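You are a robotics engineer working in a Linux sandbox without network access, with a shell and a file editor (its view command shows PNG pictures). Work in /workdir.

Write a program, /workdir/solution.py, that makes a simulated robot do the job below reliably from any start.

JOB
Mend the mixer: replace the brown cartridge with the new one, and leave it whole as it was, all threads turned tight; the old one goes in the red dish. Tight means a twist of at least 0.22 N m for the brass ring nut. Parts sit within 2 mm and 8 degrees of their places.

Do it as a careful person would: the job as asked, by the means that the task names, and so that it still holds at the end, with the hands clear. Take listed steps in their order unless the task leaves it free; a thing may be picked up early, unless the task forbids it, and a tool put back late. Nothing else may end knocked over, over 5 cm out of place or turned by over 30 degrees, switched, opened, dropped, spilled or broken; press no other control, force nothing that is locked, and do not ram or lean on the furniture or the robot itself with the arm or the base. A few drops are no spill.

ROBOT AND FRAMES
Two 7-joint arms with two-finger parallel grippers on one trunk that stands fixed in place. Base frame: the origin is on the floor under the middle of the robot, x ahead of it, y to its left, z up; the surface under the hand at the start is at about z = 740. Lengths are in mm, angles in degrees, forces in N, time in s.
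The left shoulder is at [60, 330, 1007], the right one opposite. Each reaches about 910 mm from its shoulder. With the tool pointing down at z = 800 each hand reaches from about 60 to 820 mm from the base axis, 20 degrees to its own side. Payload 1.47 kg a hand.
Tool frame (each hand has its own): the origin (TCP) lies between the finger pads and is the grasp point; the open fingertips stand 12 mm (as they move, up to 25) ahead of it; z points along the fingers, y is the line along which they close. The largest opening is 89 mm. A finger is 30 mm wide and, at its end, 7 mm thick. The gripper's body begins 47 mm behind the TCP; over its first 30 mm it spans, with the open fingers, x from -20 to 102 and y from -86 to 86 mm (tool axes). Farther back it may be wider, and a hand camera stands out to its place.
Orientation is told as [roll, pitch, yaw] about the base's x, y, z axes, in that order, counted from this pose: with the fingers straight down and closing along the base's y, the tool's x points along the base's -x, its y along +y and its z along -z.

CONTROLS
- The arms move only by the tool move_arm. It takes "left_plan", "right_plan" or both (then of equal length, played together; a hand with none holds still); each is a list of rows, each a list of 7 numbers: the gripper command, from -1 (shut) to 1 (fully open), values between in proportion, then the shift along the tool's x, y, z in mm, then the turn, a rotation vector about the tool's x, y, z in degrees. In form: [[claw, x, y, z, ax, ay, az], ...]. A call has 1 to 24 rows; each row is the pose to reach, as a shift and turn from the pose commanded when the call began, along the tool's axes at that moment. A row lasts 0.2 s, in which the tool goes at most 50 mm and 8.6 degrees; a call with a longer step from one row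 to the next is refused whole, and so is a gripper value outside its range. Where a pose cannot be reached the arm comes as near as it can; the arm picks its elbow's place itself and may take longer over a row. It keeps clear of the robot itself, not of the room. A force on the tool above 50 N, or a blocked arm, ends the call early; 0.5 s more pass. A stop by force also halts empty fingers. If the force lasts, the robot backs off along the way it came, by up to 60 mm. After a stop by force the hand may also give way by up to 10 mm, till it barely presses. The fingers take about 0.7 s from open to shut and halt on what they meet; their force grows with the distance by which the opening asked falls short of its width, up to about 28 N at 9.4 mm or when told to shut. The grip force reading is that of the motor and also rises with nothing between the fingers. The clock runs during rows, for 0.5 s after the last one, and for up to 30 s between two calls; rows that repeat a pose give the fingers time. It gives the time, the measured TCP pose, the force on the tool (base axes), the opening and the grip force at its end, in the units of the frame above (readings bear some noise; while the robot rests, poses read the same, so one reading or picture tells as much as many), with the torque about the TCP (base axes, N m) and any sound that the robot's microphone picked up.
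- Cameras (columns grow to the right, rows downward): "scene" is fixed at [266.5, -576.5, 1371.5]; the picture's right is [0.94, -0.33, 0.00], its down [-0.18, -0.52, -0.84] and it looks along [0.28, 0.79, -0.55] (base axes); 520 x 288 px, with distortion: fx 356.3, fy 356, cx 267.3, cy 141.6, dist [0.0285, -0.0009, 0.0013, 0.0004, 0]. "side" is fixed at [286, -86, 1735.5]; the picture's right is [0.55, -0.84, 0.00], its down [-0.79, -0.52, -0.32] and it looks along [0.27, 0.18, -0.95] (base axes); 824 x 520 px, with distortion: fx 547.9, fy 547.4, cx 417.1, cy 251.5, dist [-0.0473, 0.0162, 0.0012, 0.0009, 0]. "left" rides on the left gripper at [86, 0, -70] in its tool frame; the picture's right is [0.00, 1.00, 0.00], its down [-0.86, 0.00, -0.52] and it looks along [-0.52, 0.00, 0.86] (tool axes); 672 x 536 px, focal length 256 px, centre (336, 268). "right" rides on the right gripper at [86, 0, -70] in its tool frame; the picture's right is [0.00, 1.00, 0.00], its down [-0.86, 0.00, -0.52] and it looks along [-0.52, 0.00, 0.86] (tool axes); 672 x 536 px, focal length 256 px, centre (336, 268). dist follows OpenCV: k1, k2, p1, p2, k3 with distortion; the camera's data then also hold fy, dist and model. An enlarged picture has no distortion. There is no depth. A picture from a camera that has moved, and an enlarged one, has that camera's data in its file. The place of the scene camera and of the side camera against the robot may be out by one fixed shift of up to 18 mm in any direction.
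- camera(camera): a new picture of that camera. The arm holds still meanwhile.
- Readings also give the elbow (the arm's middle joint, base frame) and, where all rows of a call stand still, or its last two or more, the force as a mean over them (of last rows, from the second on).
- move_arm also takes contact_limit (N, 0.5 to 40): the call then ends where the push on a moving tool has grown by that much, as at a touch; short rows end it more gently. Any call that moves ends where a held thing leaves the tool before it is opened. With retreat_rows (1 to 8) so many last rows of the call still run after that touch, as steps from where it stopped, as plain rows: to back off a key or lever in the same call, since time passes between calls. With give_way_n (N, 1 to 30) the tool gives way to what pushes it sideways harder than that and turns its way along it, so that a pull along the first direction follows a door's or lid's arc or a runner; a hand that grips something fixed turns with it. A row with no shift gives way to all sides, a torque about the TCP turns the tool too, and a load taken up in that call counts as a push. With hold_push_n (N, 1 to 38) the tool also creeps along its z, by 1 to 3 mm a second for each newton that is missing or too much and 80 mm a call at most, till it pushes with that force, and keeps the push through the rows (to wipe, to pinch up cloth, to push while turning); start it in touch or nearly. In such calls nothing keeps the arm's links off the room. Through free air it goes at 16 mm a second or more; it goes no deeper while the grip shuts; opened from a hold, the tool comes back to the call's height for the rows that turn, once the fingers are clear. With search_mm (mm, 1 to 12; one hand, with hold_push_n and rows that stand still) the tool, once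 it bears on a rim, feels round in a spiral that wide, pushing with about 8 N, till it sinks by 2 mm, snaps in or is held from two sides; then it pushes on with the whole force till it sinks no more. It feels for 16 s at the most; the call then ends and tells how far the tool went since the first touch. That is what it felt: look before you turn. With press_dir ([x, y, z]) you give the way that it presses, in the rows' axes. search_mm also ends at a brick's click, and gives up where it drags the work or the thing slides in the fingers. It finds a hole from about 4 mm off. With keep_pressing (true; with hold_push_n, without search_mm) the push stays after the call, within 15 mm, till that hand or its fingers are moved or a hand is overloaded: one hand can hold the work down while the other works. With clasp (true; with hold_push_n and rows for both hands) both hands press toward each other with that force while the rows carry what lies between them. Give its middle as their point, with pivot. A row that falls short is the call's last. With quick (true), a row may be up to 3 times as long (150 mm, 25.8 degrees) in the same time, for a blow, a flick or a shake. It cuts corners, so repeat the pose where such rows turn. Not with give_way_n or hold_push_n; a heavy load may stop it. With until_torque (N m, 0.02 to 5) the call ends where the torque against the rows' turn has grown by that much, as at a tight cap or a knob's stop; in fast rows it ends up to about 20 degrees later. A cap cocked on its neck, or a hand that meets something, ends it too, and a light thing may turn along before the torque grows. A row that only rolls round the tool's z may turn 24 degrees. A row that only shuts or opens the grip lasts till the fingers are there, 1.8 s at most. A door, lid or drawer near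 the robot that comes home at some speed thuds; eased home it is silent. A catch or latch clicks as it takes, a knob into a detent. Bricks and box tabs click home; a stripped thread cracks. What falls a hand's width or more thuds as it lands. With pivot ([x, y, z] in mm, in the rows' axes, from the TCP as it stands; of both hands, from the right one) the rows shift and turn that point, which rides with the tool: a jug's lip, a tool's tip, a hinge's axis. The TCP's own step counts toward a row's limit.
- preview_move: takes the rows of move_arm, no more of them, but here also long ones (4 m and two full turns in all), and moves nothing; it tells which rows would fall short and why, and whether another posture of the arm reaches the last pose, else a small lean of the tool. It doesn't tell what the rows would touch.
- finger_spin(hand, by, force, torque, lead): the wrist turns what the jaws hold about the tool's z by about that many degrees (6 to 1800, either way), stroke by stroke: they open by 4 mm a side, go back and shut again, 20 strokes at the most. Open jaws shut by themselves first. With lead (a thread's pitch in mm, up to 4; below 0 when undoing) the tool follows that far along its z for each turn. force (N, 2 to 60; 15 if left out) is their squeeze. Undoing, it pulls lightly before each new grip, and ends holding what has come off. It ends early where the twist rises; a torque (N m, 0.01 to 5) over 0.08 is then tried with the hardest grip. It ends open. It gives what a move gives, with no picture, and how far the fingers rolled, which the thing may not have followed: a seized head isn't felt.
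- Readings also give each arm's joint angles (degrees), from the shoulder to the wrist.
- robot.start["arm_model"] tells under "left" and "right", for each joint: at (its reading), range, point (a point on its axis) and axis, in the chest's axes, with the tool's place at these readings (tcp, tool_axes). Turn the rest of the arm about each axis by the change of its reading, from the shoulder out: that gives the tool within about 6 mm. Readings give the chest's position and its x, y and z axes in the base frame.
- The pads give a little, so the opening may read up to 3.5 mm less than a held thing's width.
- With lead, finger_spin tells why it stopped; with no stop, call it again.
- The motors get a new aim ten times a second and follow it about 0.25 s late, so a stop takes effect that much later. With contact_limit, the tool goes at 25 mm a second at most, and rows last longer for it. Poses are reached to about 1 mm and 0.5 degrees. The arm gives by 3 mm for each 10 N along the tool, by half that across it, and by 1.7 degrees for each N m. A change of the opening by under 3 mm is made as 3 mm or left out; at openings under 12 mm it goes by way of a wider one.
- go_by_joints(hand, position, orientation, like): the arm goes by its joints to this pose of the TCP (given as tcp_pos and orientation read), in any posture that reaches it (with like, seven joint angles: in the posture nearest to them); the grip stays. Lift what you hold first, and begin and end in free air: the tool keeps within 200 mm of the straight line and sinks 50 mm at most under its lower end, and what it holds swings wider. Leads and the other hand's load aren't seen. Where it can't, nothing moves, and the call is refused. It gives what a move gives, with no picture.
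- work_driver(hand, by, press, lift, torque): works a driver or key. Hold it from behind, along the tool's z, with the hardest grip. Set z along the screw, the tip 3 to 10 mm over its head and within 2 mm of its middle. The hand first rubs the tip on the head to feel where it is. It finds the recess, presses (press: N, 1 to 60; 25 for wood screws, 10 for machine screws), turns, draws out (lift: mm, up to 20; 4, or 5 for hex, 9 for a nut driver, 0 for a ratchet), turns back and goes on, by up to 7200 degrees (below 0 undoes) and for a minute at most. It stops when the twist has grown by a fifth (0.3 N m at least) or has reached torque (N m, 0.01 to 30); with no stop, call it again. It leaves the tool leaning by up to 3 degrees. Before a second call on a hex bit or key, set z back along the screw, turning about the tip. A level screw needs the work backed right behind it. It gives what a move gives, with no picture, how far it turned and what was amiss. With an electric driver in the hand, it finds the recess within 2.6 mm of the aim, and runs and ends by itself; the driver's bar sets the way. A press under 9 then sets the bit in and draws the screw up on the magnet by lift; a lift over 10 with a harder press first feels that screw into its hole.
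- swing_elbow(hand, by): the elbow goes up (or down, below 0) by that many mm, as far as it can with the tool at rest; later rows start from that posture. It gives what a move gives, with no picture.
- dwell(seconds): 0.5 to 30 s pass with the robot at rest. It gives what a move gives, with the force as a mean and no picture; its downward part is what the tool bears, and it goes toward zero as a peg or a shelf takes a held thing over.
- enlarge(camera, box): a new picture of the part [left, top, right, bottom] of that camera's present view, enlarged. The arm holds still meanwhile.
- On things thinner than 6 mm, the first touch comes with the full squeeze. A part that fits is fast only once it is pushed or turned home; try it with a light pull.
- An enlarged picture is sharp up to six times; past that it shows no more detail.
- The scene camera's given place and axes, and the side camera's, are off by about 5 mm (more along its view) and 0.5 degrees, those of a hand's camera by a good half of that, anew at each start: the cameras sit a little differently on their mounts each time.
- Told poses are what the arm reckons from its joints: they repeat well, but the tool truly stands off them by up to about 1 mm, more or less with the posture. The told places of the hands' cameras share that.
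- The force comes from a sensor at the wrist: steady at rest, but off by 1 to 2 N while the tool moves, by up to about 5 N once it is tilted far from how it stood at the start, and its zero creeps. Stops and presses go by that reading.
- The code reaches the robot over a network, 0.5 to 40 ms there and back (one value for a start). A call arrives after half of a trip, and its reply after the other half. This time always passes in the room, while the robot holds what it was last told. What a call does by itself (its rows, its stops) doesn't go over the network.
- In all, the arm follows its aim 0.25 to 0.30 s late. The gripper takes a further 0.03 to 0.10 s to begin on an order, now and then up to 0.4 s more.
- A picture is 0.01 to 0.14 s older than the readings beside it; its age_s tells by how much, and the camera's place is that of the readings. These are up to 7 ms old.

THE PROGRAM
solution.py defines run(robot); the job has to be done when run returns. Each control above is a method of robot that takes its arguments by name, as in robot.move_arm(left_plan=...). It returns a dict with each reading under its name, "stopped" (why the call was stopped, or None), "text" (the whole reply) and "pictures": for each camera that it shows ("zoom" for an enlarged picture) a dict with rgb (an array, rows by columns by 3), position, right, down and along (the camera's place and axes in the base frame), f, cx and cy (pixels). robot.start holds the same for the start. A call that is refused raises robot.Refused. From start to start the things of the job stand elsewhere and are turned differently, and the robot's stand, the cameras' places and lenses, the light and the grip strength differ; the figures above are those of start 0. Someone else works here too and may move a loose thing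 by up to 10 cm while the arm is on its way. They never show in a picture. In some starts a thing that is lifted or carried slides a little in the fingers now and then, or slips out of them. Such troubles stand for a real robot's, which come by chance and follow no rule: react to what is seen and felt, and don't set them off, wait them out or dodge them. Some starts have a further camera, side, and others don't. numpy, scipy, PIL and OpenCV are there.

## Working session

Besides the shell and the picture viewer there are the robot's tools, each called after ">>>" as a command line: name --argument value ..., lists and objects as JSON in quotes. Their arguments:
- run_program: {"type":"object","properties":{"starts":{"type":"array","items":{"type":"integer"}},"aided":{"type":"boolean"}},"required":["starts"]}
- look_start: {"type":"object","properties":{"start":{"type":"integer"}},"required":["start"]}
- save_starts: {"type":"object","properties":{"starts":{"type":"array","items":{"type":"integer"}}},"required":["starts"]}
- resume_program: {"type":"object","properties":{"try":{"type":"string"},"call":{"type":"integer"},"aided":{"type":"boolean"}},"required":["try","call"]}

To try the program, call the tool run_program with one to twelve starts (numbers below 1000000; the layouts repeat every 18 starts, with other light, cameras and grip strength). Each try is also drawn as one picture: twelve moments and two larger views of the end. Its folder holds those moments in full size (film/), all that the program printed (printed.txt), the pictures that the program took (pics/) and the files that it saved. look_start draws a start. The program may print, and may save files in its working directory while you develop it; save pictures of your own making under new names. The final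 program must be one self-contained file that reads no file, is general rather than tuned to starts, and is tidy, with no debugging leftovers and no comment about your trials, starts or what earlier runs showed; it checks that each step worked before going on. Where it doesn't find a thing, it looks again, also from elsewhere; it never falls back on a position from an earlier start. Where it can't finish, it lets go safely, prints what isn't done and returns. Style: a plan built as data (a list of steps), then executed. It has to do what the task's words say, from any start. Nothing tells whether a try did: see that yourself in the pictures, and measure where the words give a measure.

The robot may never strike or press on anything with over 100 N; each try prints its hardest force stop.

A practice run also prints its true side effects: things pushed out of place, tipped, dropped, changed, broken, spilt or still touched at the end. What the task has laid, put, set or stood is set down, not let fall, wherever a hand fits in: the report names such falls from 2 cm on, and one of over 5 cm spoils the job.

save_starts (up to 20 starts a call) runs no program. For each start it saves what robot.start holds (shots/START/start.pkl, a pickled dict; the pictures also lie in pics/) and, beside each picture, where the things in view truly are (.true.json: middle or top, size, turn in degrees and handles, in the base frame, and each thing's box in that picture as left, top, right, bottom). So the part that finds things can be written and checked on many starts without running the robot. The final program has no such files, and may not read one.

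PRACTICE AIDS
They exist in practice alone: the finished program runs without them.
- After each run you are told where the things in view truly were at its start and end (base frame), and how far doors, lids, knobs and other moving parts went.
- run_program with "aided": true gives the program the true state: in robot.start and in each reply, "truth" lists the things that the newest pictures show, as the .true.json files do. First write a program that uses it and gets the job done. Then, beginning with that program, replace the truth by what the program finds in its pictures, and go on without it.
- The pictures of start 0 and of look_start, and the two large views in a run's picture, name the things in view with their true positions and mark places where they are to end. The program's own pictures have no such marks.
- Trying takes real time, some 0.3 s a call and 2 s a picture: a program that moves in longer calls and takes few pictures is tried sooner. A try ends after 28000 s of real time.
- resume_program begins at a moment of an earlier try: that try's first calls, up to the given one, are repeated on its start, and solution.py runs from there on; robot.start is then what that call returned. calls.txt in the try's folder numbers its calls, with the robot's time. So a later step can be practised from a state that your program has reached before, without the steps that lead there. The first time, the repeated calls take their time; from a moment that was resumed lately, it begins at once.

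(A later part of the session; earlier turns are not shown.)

```bash
cd /workdir; cat src/d_find.py src/e_arm.py
```

```text
# ---------------------------------------------------------------- finding things in a view
# Each finder gives a score and a pose.

CERTAIN = 0.72            # the score that leaves no doubt,
SURE = 0.55               # the score that a thing needs when it is searched for,
LIKELY = 0.47             # and when it is seen where it is expected


def redness(rgb):
    return (rgb[..., 0] - np.maximum(rgb[..., 1], rgb[..., 2])) / (rgb.sum(-1) + 40)


def crimson(rgb):
    """Redness that wood and brown do not have."""
    return redness(rgb) - np.maximum(rgb[..., 1] - rgb[..., 2], 0) / (rgb.sum(-1) + 40)


def blueness(rgb):
    return (rgb[..., 1] + rgb[..., 2] - 2 * rgb[..., 0]) / (rgb.sum(-1) + 40)


def best(hits):
    return max(hits, key=lambda hit: hit[0], default=(0.0, None))


def flat_shifts(half, step):
    return grid(span(half, step), span(half, step), [0])


def patches(view, mask, z, least):
    """Level frames on the mask's patches of at least that area, long side along x, largest first."""
    mask = cv2.morphologyEx(mask.astype(np.uint8), cv2.MORPH_OPEN, np.ones((3, 3), np.uint8))
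    found = []
    for outline in cv2.findContours(mask, cv2.RETR_EXTERNAL, cv2.CHAIN_APPROX_NONE)[0]:
        points = view.on_plane(outline[:, 0], z)[:, :2].astype(np.float32)
        middle, (length, width), angle = cv2.minAreaRect(points)
        if least < cv2.contourArea(points) and max(length, width) < 700 and np.abs(points).max() < 1300:
            found.append((cv2.contourArea(points), pose((*middle, z), angle + 90 * (width > length))))
    return [frame for _, frame in sorted(found, key=lambda patch: -patch[0])]


def find_flat(view, shape, guess, reach, turn, rise=0):
    """A large level thing within reach, turn and rise of the guess."""
    frame = guess
    for half, step, sweep, twist, height in ((reach, 4, turn, 3, 0), (4 + rise / 2, 1, 3, 1, rise)):
        frames = [frame @ pose(yaw=yaw) for yaw in span(sweep, twist)]
        frame = view.scan(shape, frames, grid(span(half, step), span(half, step), span(height, 2)), step)[0][1]
    frame = view.refine(shape, frame, (5, 5, 0.01 + rise, 0.01, 0.01, 5))
    return float(view.scores(shape, frame, np.zeros((1, 3)), 1.5)[0]), frame


def find_board(view):
    rgb = cv2.GaussianBlur(view.rgb, (0, 0), 1.5)
    hits = []
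    for patch in patches(view, (blueness(rgb) > 0.12) & (rgb[..., 2] > rgb[..., 0] * 1.25), BOARD, 12000)[:3]:
        facing = wrap(heading(patch) + 90, 180) + 180
        hits.append(find_flat(view, BOARD_TOP, pose(place_of(patch), facing), 180, 9))
    return best(hits)


def find_dish(view, board):
    red = redness(cv2.GaussianBlur(view.rgb, (0, 0), 1.5))
    reds = view.masked(np.interp(red, [0.11, 0.19], [0, 1]))
    hits = []
    for patch in patches(view, red > 0.17, BOARD + 15, 700)[:3]:
        x, y, _ = place_of(inverse(board) @ patch)
        guess = pose((*patch[:2, 3], BOARD if abs(x) < 110 and abs(y) < 275 else TABLE), heading(patch))
        score, frame = find_flat(reds, DISH, guess, 48, 90)
        if np.median(redness(view.colours(apply(frame, grid([-40, 0, 40], [-32, 32], [12]))))) > 0.06:
            hits.append((score, frame))
    return best(hits)


def has_its_colours(view, part, frame, spots=BODY_SPOTS):
    if part.kind is LEVER_KIND and attitude(frame) == STANDING:
        red, blue = blueness(view.colours(apply(frame, DOTS)))
        return blue - red > 0.08
    if part.kind is CARTRIDGE_KIND:
        return (np.percentile(blueness(view.colours(apply(frame, spots))), 70) > 0.2) == part.blue
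    return True


def turned_to_key(view, frame):
    """Of the turns at which a cartridge's square stem looks about the same, the one with the red key at x."""
    def evidence(turned):
        spots = apply(turned, KEY_SPOTS)
        shown = view.shows(spots) & CARTRIDGE.shows(KEY_SPOTS, apply(inverse(turned), place_of(view.camera)))
        if not shown.any():
            return 0.06
        return np.percentile(crimson(view.colours(spots[shown])), 75) - max(body, 0) + 0.04 * (shown.sum() < 3)

    body = np.median(crimson(view.colours(apply(frame, SHOULDER_SPOTS))))
    return max((frame @ pose(yaw=yaw + off) for off in (0, -12, 12) for yaw in (0, 90, 180, 270)), key=evidence)


def best_spin(view, shape, frame, half):
    frames = [frame @ pose(yaw=yaw) for yaw in span(half, 3)]
    return view.scan(shape, frames, flat_shifts(2, 0.7), 0.7)[0][1]


def variations(view, kind, guess):
    """The poses and shifts to try round a guess, and the slack for refining the best of them."""
    middle = pose((0, 0, 0.4 * kind.height))
    if askew(guess):
        frames = [guess @ middle @ pose(pitch=pitch, roll=roll) for pitch, roll in grid(span(10, 5), span(10, 5))]
        sight = Rotation.from_rotvec(turn_onto((0, 0, 1), place_of(guess @ middle - view.camera)), degrees=True)
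        shifts, slack = sight.apply(grid(span(7, 1), span(7, 1), span(10, 5))), (5, 5, 5, 5, 5, 5)
    else:
        lying = attitude(guess) == LYING
        frames = [moved(kind.levelled(guess) @ middle, turn=(0, 0, yaw)) for yaw in span(15 * lying, 3)]
        shifts, slack = flat_shifts(9, 1), (5, 5, 0.2, 0.1, 0.1, 5 if lying else 0.001)
    return [frame @ inverse(middle) for frame in frames], shifts, slack


def find_part(view, part, guess):
    """A part close to the guess, and in about the same attitude."""
    kind = part.kind if part.kind is CARTRIDGE_KIND else part.kind.seen_as(guess)
    frames, shifts, slack = variations(view, kind, guess)
    frame = view.refine(kind.rough, view.scan(kind.rough, frames, shifts, 1)[0][1], slack)
    if kind is CARTRIDGE_KIND:
        frame = turned_to_key(view, best_spin(view, STEM, frame, 45))
    if kind.period:
        frame = best_spin(view, kind.shape, frame, 24 if kind is CARTRIDGE_KIND else kind.period / 2)
        frame = view.refine(kind.shape, frame, slack[:5] + (5,))
    score = view.score(kind.shape, frame) * has_its_colours(view, part, frame) * (attitude(frame) in kind.attitudes)
    return score, (kind.bed if askew(guess) else kind.footing)(frame) @ kind.resting(attitude(frame))


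def find_seated(view, shape, guess, period, rise=0.0, reach=7):
    """A shape on the tap's axis."""
    frames = [guess @ pose(yaw=yaw) for yaw in span(min(period / 2, 15), 3)]
    shifts = grid(span(reach, 1), span(reach, 1), span(rise, 1))
    fits = [view.refine(shape, frame, (5, 5, 0.1 + rise, 0.05, 0.05, 5 if period else 0.001))
            for _, frame in view.scan(shape, frames, shifts, 1)[:2]]
    return best((view.score(shape, fit), fit) for fit in fits)


def find_on_tap(view, part, tap):
    """The part that is uppermost on the tap, or the bare mouth."""
    if part is None:
        return find_seated(view, MOUTH, tap, 0)
    kind = part.kind
    shape = NECK if kind is CARTRIDGE_KIND else kind.shape
    score, frame = find_seated(view, shape, part.pose, kind.period, 4 if kind is NUT_KIND else 0)
    return score * has_its_colours(view, part, frame, NECK_SPOTS), frame


def find_in_hand(view, kind, expected):
    """A held part, given where it would be had it not slid."""
    axes = view.tool[:3, :3]
    middle = (0, 0, kind.height * 0.75)
    for swing, spin, slide in ((12, 12, 8), (28, 42, 14)):
        frames = [moved(expected @ pose(yaw=yaw), turn=axes[:, 1] * pitch)
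                  for yaw in span(min(spin, kind.period / 2), 6) for pitch in span(swing, 4)]
        frames = [moved(frame, apply(expected, middle) - apply(frame, middle)) for frame in frames]
        shifts = grid(span(slide, 1), span(1, 1), span(slide, 1)) @ axes.T
        fits = [view.refine(kind.shape, frame, (5, 1, 5, 1, 5, 5 if kind.period else 0.001), axes)
                for _, frame in view.scan(kind.shape, frames, shifts, 1)[:4]]
        score, frame = best((view.score(kind.shape, fit), fit) for fit in fits)
        if score > SURE:
            break
    return score, frame


def stances(kind, room, leaning):
    """Groups of poses, centred over the origin, in which to look for a part: level ones, or ones that are askew."""
    if leaning:
        return [[pose(yaw=yaw) @ kind.centred(how) for how in np.arange(1, 12) / 6
                 if how != LYING and round(how) in kind.attitudes and (how < 1.4 or UPSIDE_DOWN in kind.attitudes)
                 for yaw in np.linspace(0, 360, round(24 * level(90 * how)[1]), endpoint=False)]]
    lying = [pose(yaw=yaw) @ kind.centred(LYING) for yaw in range(0, 360, 15)]
    return [[pose(yaw=heading(room.tap))]] + [lying] * (LYING in kind.attitudes)


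def candidates(view, part, group, around, room):
    """Likely poses of a part, from a group of stances, within a hand's length of a place and where it could rest."""
    kind, hits, shifts = part.kind, [], flat_shifts(30, 2)
    for cell in flat_shifts(180, 60) + around * (1, 1, 0):
        floors = np.stack([room.floor(cell + shifts + margin) for margin in level(np.arange(0, 360, 90), 7)])
        for z in np.unique(floors):
            middles = cell + shifts + (0, 0, z + apply(group[0], (0, 0, kind.height / 2))[2])
            vacant = (floors == z).any(0) & room.vacant(middles, part) & view.shows(middles)
            if askew(group[0]):
                vacant &= room.propped(cell + shifts + (0, 0, z), part)
            for stance in group if vacant.any() else []:
                frame, open_ = moved(stance, cell + (0, 0, z)), vacant
                if kind is CARTRIDGE_KIND:
                    tint = blueness(view.colours(apply(frame, SHOULDER_SPOTS[::2]) + shifts[:, None]))
                    open_ = vacant & ((tint > 0.3 if part.blue else tint < -0.1).sum(1) >= 2)
                if open_.any():
                    hits += view.scan(kind.seen_as(frame).rough, [frame], shifts[open_], 2, wary=True)
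    chosen = []
    for score, frame in sorted(hits, key=lambda hit: -hit[0]):
        if score > 0.22 and len(chosen) < 5 and all(differ(frame, other, 8, 20) for other in chosen):
            chosen.append(frame)
    return chosen


# ---------------------------------------------------------------- the arms

UPPER_ARM, FOREARM = 299.0, 350.0
WRIST_BEHIND, WRIST_ASIDE = 247.0, 76.0
WRIST_ZERO = -176.0       # the last joint's angle when the camera is on the elbow's side
BERTH = 200.0             # how far a hand keeps from where the other one rests,
CRUISE = 980.0            # and the height at which it passes under it
ELBOW_UP = [0, -40, 0, 130, 0, 90, WRIST_ZERO + 30]
BODY_BOXES = [((-22, -88, -77), (104, 88, -47)), ((-45, -70, -130), (104, 70, -100)),
              ((-50, -50, -300), (50, 50, -160))]


def lean_of(tools):
    return np.degrees(np.arccos(np.clip(-tools[..., 2, 2], -1, 1)))


def hand_points(*openings):
    """Points that fill the hand at these openings, in the tool frame."""
    boxes = [(box, 17) for opening in openings for box in hand_boxes(opening)[1:]]
    boxes += zip(BODY_BOXES, (26, 38, 50))
    return np.vstack([grid(*(np.linspace(a, b, math.ceil((b - a) / spacing) + 1) for a, b in zip(*box)))
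                      for box, spacing in boxes])


def hand_corners(opening):
    return np.vstack([grid(*zip(*box)) for box in hand_boxes(opening)[1:] + BODY_BOXES])


def part_points(kind):
    return np.vstack([level(np.arange(0, 360, 45), radius) + (x, 0, z) for x0, x1, radius, z0, z1 in kind.bulk
                      for x in np.arange(x0, x1 + 1, 25) for z in (z0, z1)])


class Arm:
    """One arm with its gripper and its camera."""

    def __init__(self, robot, side):
        self.robot, self.side = robot, side
        self.sign = 1 if side == 'left' else -1
        self.shoulder = np.add(robot.start['chest position'], (60, 330 * self.sign, 0))
        self.full_stretch = UPPER_ARM + FOREARM - 11
        self.reading = robot.start
        self.aim = self.tool
        self.claw = 1.0
        self.mount = CAMERA_MOUNT
        self.heard = ''
        self.held = None      # the part that it carries,
        self.hold = None      # that part's pose in the tool frame,
        self.model = None     # what it is recognised by,
        self.width = 0.0      # and its width between the jaws
        self.rest = self.upright(self.shoulder + (270, 0, 90), 30)

    @property
    def tool(self):
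        roll, pitch, yaw = self.reading[self.side + '_orientation']
        return tool_pose(self.reading[self.side + '_tcp_pos'], yaw, pitch, roll)

    @property
    def opening(self):
        return self.reading[self.side + '_width']

    @property
    def force(self):
        return np.array(self.reading[self.side + '_ft_force'])

    @property
    def twist(self):
        return self.reading[self.side + '_ft_torque'][2]

    @property
    def wrist(self):
        return self.reading[self.side + '_joint angles'][6] - WRIST_ZERO

    @property
    def wound_up(self):
        """Whether the shoulder's first joint has wandered far toward its end."""
        return abs(self.reading[self.side + '_joint angles'][0]) > 95

    def bearing(self, place):
        return np.degrees(np.arctan2(place[1] - self.shoulder[1], place[0] - self.shoulder[0]))

    def upright(self, place, wrist):
        """The hand pointing straight down at this place, with the wrist turned that far."""
        return tool_pose(place, self.bearing(place) + self.sign * wrist)

    def posture(self, tools):
        """For poses of the hand: the arm's stretch, the wrist's turn and the wrist's bend."""
        shoulder = np.einsum('...ji,...j->...i', tools[..., :3, :3], self.shoulder - tools[..., :3, 3])
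        aside = unit(shoulder * (1, 1, 0))
        line = shoulder - aside * WRIST_ASIDE + (0, 0, WRIST_BEHIND)
        stretch, line, up = np.linalg.norm(line, axis=-1), unit(line), tools[..., 2, :3]
        up = unit(up - line * (up * line).sum(-1, keepdims=True))
        cos = np.clip((FOREARM ** 2 + stretch ** 2 - UPPER_ARM ** 2) / (2 * FOREARM * stretch), -1, 1)[..., None]
        elbow = line * cos + up * np.sqrt(1 - cos ** 2)
        wrist = np.degrees(self.sign * np.arctan2(elbow[..., 1], elbow[..., 0])) % 360
        return stretch, wrist, np.degrees(np.arctan2((elbow * aside).sum(-1), -elbow[..., 2]))

    def strain(self, tools, leeway=0.0):
        """How awkward the poses are for the arm; infinite where they are out of its reach."""
        stretch, wrist, bend = self.posture(tools)
        other = place_of(self.rest)[:2] * (1, -1)
        berth = [np.linalg.norm(tools[..., :2, 3] - back * tools[..., :2, 2] - other, axis=-1) - BERTH
                 for back in (0, WRIST_BEHIND)]
        joints = [self.full_stretch - stretch, 165 - np.abs(wrist - 180), bend - 38, 165 - bend]
        slack = np.minimum.reduce(joints + berth)
        return np.where(slack >= -leeway, lean_of(tools) + np.maximum(14 - slack, 0), np.inf)

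    def within_reach(self, tool):
        """The pose, leaned outward about the TCP if it is too far off as it is."""
        outward = level(self.bearing(place_of(tool)) - 90)
        leaned = (moved(tool, turn=outward * lean) for lean in range(12))
        return next((other for other in leaned if self.posture(other)[0] <= self.full_stretch + 3), tool)

    def winding(self, tools):
        """About the yaw of the poses, counted along the wrist's range."""
        return self.bearing(tools[..., :3, 3].T) + self.sign * self.posture(tools)[1]

    def stance(self, tool, wrist=None):
        """A pose as six numbers: place, lean, and a yaw that is counted along the wrist's range."""
        lean = turn_onto((0, 0, -1), tool[:3, 2])
        wrist = self.posture(tool)[1] if wrist is None else wrist
        about = self.bearing(place_of(tool)) + self.sign * wrist
        return np.r_[place_of(tool), lean[:2], about + wrap(tool_angles(moved(tool, turn=-lean))[0] - about)]

    def sweep(self, start, end, step, turn):
        """Poses from one stance to another, drawn in where they would be out of reach."""
        change = end - start
        swing = np.linalg.norm(change[3:5]) + abs(change[5])
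        count = math.ceil(max(np.linalg.norm(change[:3]) / step, swing / turn, 1))
        poses = []
        for stance in np.linspace(start, end, count + 1)[1:]:
            tool = moved(tool_pose(stance[:3], stance[5]), turn=(*stance[3:5], 0))
            excess = max(self.posture(tool)[0] - self.full_stretch - 4, 0)
            poses.append(moved(tool, level(self.bearing(stance), -1.15 * excess)))
        return poses

    def unfold(self):
        """Go to rest with the elbow straight up: from that posture the arm reaches all round."""
        with contextlib.suppress(self.robot.Refused):
            self.reading = self.robot.go_by_joints(hand=self.side, position=place_of(self.rest).tolist(),
                                                   orientation=tool_angles(self.rest)[::-1].tolist(), like=ELBOW_UP)
        self.aim = self.tool

    def play(self, poses, **limits):
        """Go through the poses; tells why the arm stopped early, if it did."""
        while poses:
            rows = []
            for change in inverse(self.aim) @ np.array(poses[:24]):
                turn = Rotation.from_matrix(change[:3, :3]).as_rotvec(degrees=True)
                if np.linalg.norm(turn) > 150 and rows:
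                    break
                rows.append([self.claw, *place_of(change).round(3).tolist(), *turn.round(3).tolist()])
            self.reading = self.robot.move_arm(**{self.side + '_plan': rows}, **limits)
            self.heard += str(self.reading.get('heard') or '')
            if self.reading['stopped']:
                self.aim = self.tool
                return self.reading['stopped']
            self.aim, poses = poses[len(rows) - 1], poses[len(rows):]
        return None

    def line(self, goal, step=30.0):
        return self.play(straight(self.aim, goal, step))

    def touch(self, goal, force, step):
        """Go slowly toward the goal; tells whether something stopped the hand on the way."""
        return self.play(straight(self.aim, goal, step, 3), contact_limit=force) is not None

    def roll(self, angle, rise, step, **limits):
        """Turn about the upright through the TCP; tells why it stopped early, if it did."""
        shares = np.linspace(0, 1, math.ceil(abs(angle) / step + 1e-6) + 1)[1:]
        return self.play([moved(self.aim, (0, 0, rise * share), (0, 0, angle * share)) for share in shares], **limits)

    def settle(self, goal, within=0.7):
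        """Take out what the readings show to be left of the way to the goal."""
        for _ in range(3):
            if not differ(self.tool, goal, within, 0.6):
                break
            self.aim = self.tool
            self.line(goal)

    def grip(self, opening):
        self.claw = float(np.clip(2 * opening / MAX_OPENING - 1, -1, 1))
        self.play([self.aim] * 2)

    def holds(self):
        return abs(self.opening - self.width) < 4

    def view(self, picture):
        return View(picture, self.tool, self.mount, self.opening)

    def look(self):
        return self.view(self.robot.camera(camera=self.side)['pictures'][self.side])

    def look_closely(self, point, radius):
        """An enlarged picture of what lies within the radius of a point."""
        whole = self.view(self.robot.start['pictures'][self.side])
        half = np.clip(radius * whole.scale(point), 45, 260) * np.array([1.25, 1])
        middle = np.clip(whole.project(point), half, whole.size - half)
        box = np.r_[middle - half, middle + half].round().astype(int).tolist()
        return self.view(self.robot.enlarge(camera=self.side, box=box)['pictures']['zoom'])
```

```bash
cd /workdir; cat src/f_room.py src/g1_scout.py
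```

```text
# ---------------------------------------------------------------- the room

@dataclass
class Prism:
    """A rounded rectangle that is solid from the floor up to its top."""
    frame: np.ndarray
    x0: float
    x1: float
    half_width: float
    radius: float
    top: float

    def aside(self, points):
        x, y, _ = np.moveaxis(apply(inverse(self.frame), points), -1, 0)
        along, across = np.maximum(self.x0 - x, x - self.x1), np.abs(y) - self.half_width
        return np.hypot(np.maximum(along, 0), np.maximum(across, 0)) - self.radius

    def gap(self, points):
        return np.maximum(self.aside(points), points[..., 2] - self.top)


def carried(frames, points):
    """The points in the room for each of the frames that they ride on."""
    return np.einsum('nij,pj->npi', frames[:, :3, :3], points) + frames[:, None, :3, 3]


class Room:
    """Where the things are."""

    def __init__(self):
        self.board = self.tap = self.dish = None
        self.parts = {'lever': Part('lever', LEVER_KIND),
                      'dome': Part('dome', DOME_KIND),
                      'nut': Part('ring nut', NUT_KIND),
                      'old': Part('old cartridge', CARTRIDGE_KIND),
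                      'new': Part('new cartridge', CARTRIDGE_KIND, blue=True)}

    def over_tap(self, frame):
        return frame is not None and apart(frame, self.tap) < 6 and attitude(frame) == STANDING

    def stack(self):
        """The parts on the tap, from the bottom up."""
        return sorted((part for part in self.parts.values() if self.over_tap(part.pose)),
                      key=lambda part: part.kind.seat)

    def move_tap(self, frame):
        for part in self.stack():
            part.pose = frame @ inverse(self.tap) @ part.pose
        self.tap = frame

    def in_dish(self, part):
        if part.pose is None:
            return False
        x, y, _ = apply(inverse(self.dish) @ part.pose, (0, 0, 20))
        return abs(x) < 34 and abs(y) < 24

    def surfaces(self):
        """What a part can stand on, from the bottom up."""
        found = [Prism(self.board, -105, 105, 270, 0, BOARD), Prism(self.tap, -60, 100, 60, 0, BLOCK_TOP)]
        if self.dish is not None:
            found.insert(1, Prism(self.dish, -50, 50, 40, 0, self.dish[2, 3] + DISH_FLOOR - BOARD))
        return found

    def floor(self, points):
        heights = np.full(np.shape(points)[:-1], TABLE)
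        for surface in self.surfaces():
            heights = np.where(surface.aside(points) <= 0, surface.top, heights)
        return heights

    def settled(self, kind, frame):
        """The pose in which a part comes to rest when it is let go in this one."""
        if kind is LEVER_KIND and attitude(frame) == LYING:
            frame = frame @ inverse(ON_RIM)
        foot = kind.footing(frame)
        return raised(foot, self.floor(place_of(foot)) - foot[2, 3]) @ kind.resting(attitude(frame))

    def floor_gap(self, points):
        """How far the points are from the table, the other surfaces and the tap's rim."""
        gaps = [surface.gap(points) for surface in self.surfaces() + [Prism(self.tap, 0, 0, 0, 25, RIM)]]
        return np.minimum.reduce(gaps + [points[..., 2] - TABLE]) - 0.5

    def things(self, without, at_tap):
        found = [Prism(self.tap, 20, 105, 0, 14, RIM - 15), Prism(self.tap, -60, 100, 60, 0, BLOCK_TOP - 5)]
        if not at_tap:
            found.append(Prism(self.tap, 0, 0, 0, 26, RIM))
        if self.dish is not None:
            for yaw, half, out in ((0, 54, 44), (90, 44, 54), (180, 54, 44), (270, 44, 54)):
                wall = self.dish @ pose(yaw=yaw) @ pose((0, out, 0))
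                found.append(Prism(wall, -half, half, 0, 1, self.dish[2, 3] + 22))
        for part in self.parts.values():
            if part is without or part.pose is None or at_tap and self.over_tap(part.pose):
                continue
            foot = part.kind.footing(part.pose)
            for x0, x1, radius, z0, z1 in part.kind.bulk:
                if attitude(part.pose) == LYING:
                    found.append(Prism(foot, z0 + 8, z1 - 8, 0, radius + 2, part.pose[2, 3] + radius))
                else:
                    found.append(Prism(pose(place_of(foot), heading(part.pose)), x0, x1, 0, radius, foot[2, 3] + z1))
        return found

    def vacant(self, points, without):
        return np.all([thing.gap(points) > 5 for thing in self.things(without, False)], axis=0)

    def propped(self, points, part):
        """Whether, at these points on the floor, there is something near that the part could lean on."""
        props = self.things(part, False) + self.surfaces()
        return np.any([(np.abs(prop.aside(points)) < 32) & (prop.top > points[..., 2]) for prop in props], axis=0)

    def leaflet_gap(self, points):
        """The leaflet leans back; it stands behind the board and behind every loose part."""
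        back = inverse(self.tap)
        foot = min([-150] + [apply(back @ part.pose, part_points(part.kind))[:, 0].min()
                             for part in self.parts.values() if part.pose is not None])
        return (apply(back, points)[..., 0] - foot) * 0.87 + (points[..., 2] - TABLE) * 0.5

    def thing_gap(self, points, without=None, at_tap=False):
        """How far the points are from everything that must not be touched, less a margin."""
        gaps = [thing.gap(points) for thing in self.things(without, at_tap)]
        return np.minimum.reduce(gaps + [self.leaflet_gap(points)]) - 5

    def gaps(self, tools, points, without=None):
        """The room that is left round points that ride on the hand, for each of its poses."""
        points = carried(np.array(tools), points)
        return np.minimum(self.floor_gap(points), self.thing_gap(points, without)).min(-1)

    def free_spots(self, part, frames):
        """The frames at which the part would be clear of the rest, as (cost, frame), best first."""
        frames = np.array(frames)
        gaps = self.thing_gap(carried(frames, part_points(part.kind)) * (1, 1, 0) + (0, 0, BOARD), part).min(-1)
        spots = [(max(45 - gap, 0) + 0.05 * apart(frame, self.tap), frame)
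                 for gap, frame in zip(gaps, frames) if gap > 10]
        return sorted(spots, key=lambda spot: spot[0])


# ---------------------------------------------------------------- moving and looking

SPREAD = 22.0             # how much wider than a part the jaws open,
NARROW_SPREAD = 9.0       # and how much where other things stand close by
LIFT = 35.0               # how high a part is lifted off the table before it is carried
LOWEST_VIEW = 42.0        # a camera that is nearer to the table than this cannot tell distances on it
MOUNT_SLACK = 16.0        # how far a hand camera may sit from its place, along its view
DETOURS = [(0, 1), (90, 1), (0, 0)]       # half way: how far a hand is drawn in, and the share of its lean it keeps
SHOVE = 30.0              # how far a part is pushed out of a tight place
SHOVE_LEANS = list(itertools.product((0, -10), (0, -20, 20)))
DOT_VIEWS = [((0, 0, 83), 25), ((0, 0, 83), 115), ((0, 0, 83), 205), ((0, 0, 83), 295),
             ((-60, 40, 123), 205), ((-60, 40, 123), 115)]


def fit_mount(sightings, dots, mount):
    """The camera's pose on the hand, near mount, and the dots' shift that agree best with the dots' pixels."""
    def misses(values):
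        found = []
        for view, pixels in sightings:
            view.mount = moved(mount, values[:3], values[3:6])
            found.append((view.project(dots + np.c_[values[6:].reshape(2, 2), (0, 0)]) - pixels) / view.scale(dots[0]))
        return np.r_[np.ravel(found) / 0.2, values[:3] / 2.5, values[3:6] / 0.3]

    fit = least_squares(misses, np.zeros(10), loss='soft_l1', f_scale=2)
    return moved(mount, fit.x[:3], fit.x[3:6]), fit.x[6:].reshape(2, 2).mean(0), np.abs(fit.fun).max()


class Scout:
    """Brings the hands where they are wanted and finds things with their cameras."""

    def __init__(self, robot):
        self.robot = robot
        self.left, self.right = self.arms = Arm(robot, 'left'), Arm(robot, 'right')
        self.active = self.left
        self.room = Room()

    def bulk(self, arm, *openings):
        points = hand_points(arm.opening, *openings)
        return np.vstack([points, apply(arm.hold, part_points(arm.held.kind))]) if arm.held else points

    def route(self, arm, goal, points):
        """The corners of the lowest way up, across and down that is clear of everything."""
        start, end = arm.stance(arm.aim, arm.wrist), arm.stance(goal)
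        if self.room.tap is None:
            return [start, end]
        least = self.room.gaps([arm.aim, goal], points, arm.held).min()
        ways = []
        lowest = np.median([start[2], end[2], CRUISE]) if max(start[2], end[2]) > CRUISE else max(start[2], end[2])
        for height, (inward, lean) in itertools.product(lowest + np.arange(0, 200, 20), DETOURS):
            up, down = (np.r_[stance[:2], height, stance[3:]] for stance in (start, end))
            middle = (up + down) / 2 * (1, 1, 1, lean, lean, 1)
            middle[:3] -= level(arm.bearing(middle), inward)
            corners = [start, up, middle, down, end]
            legs = [[arm.aim] * (leg == 0) + arm.sweep(*corners[leg:leg + 2], 12, 6) for leg in range(4)]
            rising, *across, sinking = (self.room.gaps(leg, points, arm.held).min() for leg in legs)
            bend = arm.posture(np.array(legs[1] + legs[2]))[2].min()
            ways.append((min(min(across) - 10, min(rising, sinking) - min(least, 0) + 2, (bend - 34) / 2), corners))
            if ways[-1][0] >= 0:
                break
        spare, corners = best(ways)
        if spare < -10:
            raise Trouble('there is no clear way for the hand')
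        return corners

    def travel(self, arm, goal, opening=None):
        """Go to the goal through free air; the other hand makes room first."""
        other = self.right if arm is self.left else self.left
        if goal is not arm.rest and apart(other.aim, other.rest) > 20:
            self.travel(other, other.rest)
        if goal is not arm.rest and arm.wound_up and not arm.held:
            self.unwind(arm)
        self.active = arm
        corners = self.route(arm, goal, self.bulk(arm, opening or arm.opening))
        if opening:
            arm.claw = 2 * opening / MAX_OPENING - 1
        legs = [arm.sweep(start, end, 36, 7.5) for start, end in zip(corners, corners[1:])
                if np.abs(end - start).max() > 0.05]
        stopped = arm.play([tool for leg in legs for tool in leg + leg[-1:]] or [goal])
        self.check_hold(arm)
        if stopped:
            raise Trouble(f'the {arm.side} hand was stopped on its way')
        if differ(arm.tool, goal, 2.5, 1.2):
            arm.settle(goal)
        if differ(arm.tool, goal, 3, 2):
            arm.aim, arm.full_stretch = arm.tool, arm.full_stretch - 3
            if goal is not arm.rest:
                self.unwind(arm)
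            raise Trouble(f'the {arm.side} hand fell short')

    def unwind(self, arm):
        self.travel(arm, arm.rest)
        arm.unfold()

    def check_hold(self, arm):
        """Notice a part that has left the fingers; only a cartridge has a thin end that it may hang by."""
        if arm.held and not arm.holds():
            arm.grip(0)
            if arm.opening < (5 if arm.held.kind is CARTRIDGE_KIND else arm.width - 10):
                part, arm.held = arm.held, None
                part.last_place = place_of(arm.tool @ arm.hold)
                arm.grip(arm.width)
                raise Trouble(f'the {part.name} slipped out of the fingers')

    def lookout(self, point, wrist, arms):
        """An arm, and a pose from which its camera sees the point past the fingers."""
        points = hand_points(MAX_OPENING)
        for arm in arms:
            outward = level(arm.bearing(point) - 90)
            tools = [moved(arm.upright(point, wrist), turn=outward * lean) @ pose((0, 0, -distance))
                     for lean in range(0, 41, 8) for distance in (190, 230)]
            for tool, strain, gap in zip(tools, arm.strain(np.array(tools)), self.room.gaps(tools, points)):
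                if np.isfinite(strain) and gap > 15:
                    return arm, tool
        return None

    def overviews(self, places, arms=None):
        """Arms that look at the places, each from several sides in turn, nearest guesses first."""
        sides = (30, 120, 300, 210)
        order = sorted(itertools.product(range(len(places)), range(len(sides))), key=sum)
        for place, side in order:
            point = np.r_[places[place][:2], BOARD + 20]
            found = self.lookout(point, sides[side], arms or self.arms)
            if found:
                self.travel(*found, MAX_OPENING)
                yield found[0], point

    def round_the_tap(self):
        return list(apply(self.room.tap, [(-20, 160, 0), (20, -160, 0), (140, 0, 0), (0, 320, 0)]))

    def find_work(self):
        """Find the board, which tells about where the tap is."""
        views = [arm.view(self.robot.start['pictures'][arm.side]) for arm in self.arms]
        score, board = best(find_board(view) for view in views)
        for arm in (self.right, self.left):
            arm.unfold()
        for place in ((450, 150, 1130), (450, -50, 1130), (450, 350, 1130), (600, 150, 1080)):
            if score > SURE:
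                break
            self.travel(self.left, self.left.upright(place, 25))
            score, board = find_board(self.left.look())
        if score < SURE:
            raise Trouble('the work board is not to be seen')
        room = self.room
        room.board, room.tap = board, board @ pose((-22, 0, RIM - BOARD))
        for key in ('lever', 'dome', 'nut', 'old'):
            room.parts[key].pose = raised(room.tap, room.parts[key].kind.seat)

    def find_tap(self, arm, slack=0):
        """Find the tap's block from some way off; with slack, its size tells how far back the camera sits."""
        for _ in self.overviews([place_of(self.room.tap)], [arm]):
            view = arm.look()
            score, frame = find_flat(view, BLOCK, self.room.tap, 120, 24, slack)
            if score > 0.65:
                ahead = (RIM - frame[2, 3]) / view.camera[2, 2]
                arm.mount = arm.mount @ pose((0, 0, ahead))
                return self.room.move_tap(moved(frame, view.camera[:3, 2] * ahead))
        raise Trouble('the tap is not to be seen')

    def sight_tap(self):
        """Find the tap with each camera; the job can do without the right one's sight of it."""
        with contextlib.suppress(Trouble):
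            self.find_tap(self.right, MOUNT_SLACK)
        self.find_tap(self.left, MOUNT_SLACK)

    def hover(self, shift, wrist):
        """Hold the open left hand at this shift from the tap's mouth."""
        arm = self.left
        self.travel(arm, arm.within_reach(arm.upright(place_of(self.room.tap) + shift, wrist)), MAX_OPENING)

    def calibrate(self):
        """Measure how the left camera sits on its hand, from several views of the lever's dots."""
        arm, room, lever = self.left, self.room, self.room.parts['lever']
        sightings, mount = [], arm.mount
        for shift, wrist in DOT_VIEWS:
            self.hover(shift, wrist)
            view = arm.look_closely(apply(lever.pose, (0, 0, 26)), 36)
            score, frame = find_seated(view, LEVER, lever.pose, 360, rise=4, reach=12)
            if score > SURE:
                frame = view.refine(DOT_RINGS, frame, (5, 5, 0.01, 0.01, 0.01, 5), reaches=(1, 0.7, 0.5, 0.5))
                sightings.append((view, view.project(apply(frame, DOTS))))
                arm.mount, shift, worst = fit_mount(sightings, apply(lever.pose, DOTS), mount)
                room.move_tap(moved(room.tap, (*shift, 0)))
        if len(sightings) < 4 or worst > 4:
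            arm.mount = mount
            self.find_tap(arm, MOUNT_SLACK)
            raise Trouble('the views of the lever do not agree')

    def inspect_tap(self):
        """Measure the tap and the part that is uppermost on it, from above and with an empty hand."""
        arm, room = self.left, self.room
        top = room.stack()[-1] if room.stack() else None
        for wrist in (25, 25, 115, 205):
            self.hover((0, 0, 83), wrist)
            score, block = find_flat(arm.look(), BLOCK, room.tap, 12, 6)
            if score < SURE:
                self.find_tap(arm)
                continue
            room.move_tap(block)
            view = arm.look_closely(place_of(room.tap) + (0, 0, 28 if top else 0), 38)
            score, frame = find_on_tap(view, top, room.tap)
            if score > SURE and apart(frame, arm.tool) < 5:
                room.move_tap(pose((*frame[:2, 3], RIM), heading(block)))
                if top:
                    top.pose = frame
                return view
        if top:
            top.pose, top.last_place = None, place_of(room.tap)
        raise Trouble(f'the {top.name if top else "mouth"} is not seen in its place on the tap')

    def see(self, arm, part, guess, doubt=0.0):
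        """A close look for a part at a guessed pose; the other way round, it needs a score above doubt."""
        view = arm.look_closely(apply(guess, (0, 0, part.kind.height / 2)), 52)
        hit = find_part(view, part, guess)
        if hit[0] < CERTAIN and UPSIDE_DOWN in part.kind.attitudes:
            other = find_part(view, part, guess @ part.kind.resting(UPSIDE_DOWN))
            return other if other[0] > max(hit[0], doubt) else hit
        return hit

    def confirm(self, arm, part):
        """Whether the part is about where it should be; if not, it counts as missing."""
        score, frame = self.see(arm, part, part.pose, CERTAIN)
        part.last_place, part.pose = place_of(part.pose), frame if score > LIKELY else None
        return score > LIKELY

    def look_round(self, part, views, leaning=False):
        """Search for the part from these views; tells whether it was found."""
        for arm, point in views:
            score, frame = self.search(arm, part, point, leaning)
            if SURE < score <= CERTAIN:
                looks = itertools.islice(self.overviews([place_of(frame) + (70, 0, 0), place_of(frame)]), 3)
                hits = [self.see(other, part, frame) for other, _ in looks]
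                score, frame = best(hits) if hits and np.mean([hit[0] for hit in hits]) > LIKELY else (0, None)
            if score > SURE:
                part.pose = frame
                return True
        return False

    def search(self, arm, part, point, leaning):
        """The best match for the part round the point that the arm looks at."""
        view, hits = arm.look(), []
        for group in stances(part.kind, self.room, leaning):
            for guess in candidates(view, part, group, point, self.room):
                hits.append(self.see(arm, part, guess))
                if hits[-1][0] > CERTAIN:
                    return hits[-1]
        return best(hits)

    def fell_on_tap(self, part):
        """Whether a dropped part is seen to have fallen into its place on the tap."""
        part.pose = raised(self.room.tap, part.kind.rest)
        try:
            self.inspect_tap()
        except Trouble:
            part.pose = None
        return part.pose is not None

    def see_dish(self, arm):
        score, frame = find_dish(arm.look(), self.room.board)
        if score > SURE:
            self.room.dish = frame
        return score > SURE

    def locate_dish(self):
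        last = [] if self.room.dish is None else [place_of(self.room.dish)]
        if not any(self.see_dish(arm) for arm, _ in self.overviews(last + self.round_the_tap())):
            raise Trouble('the red dish is not to be seen')
```

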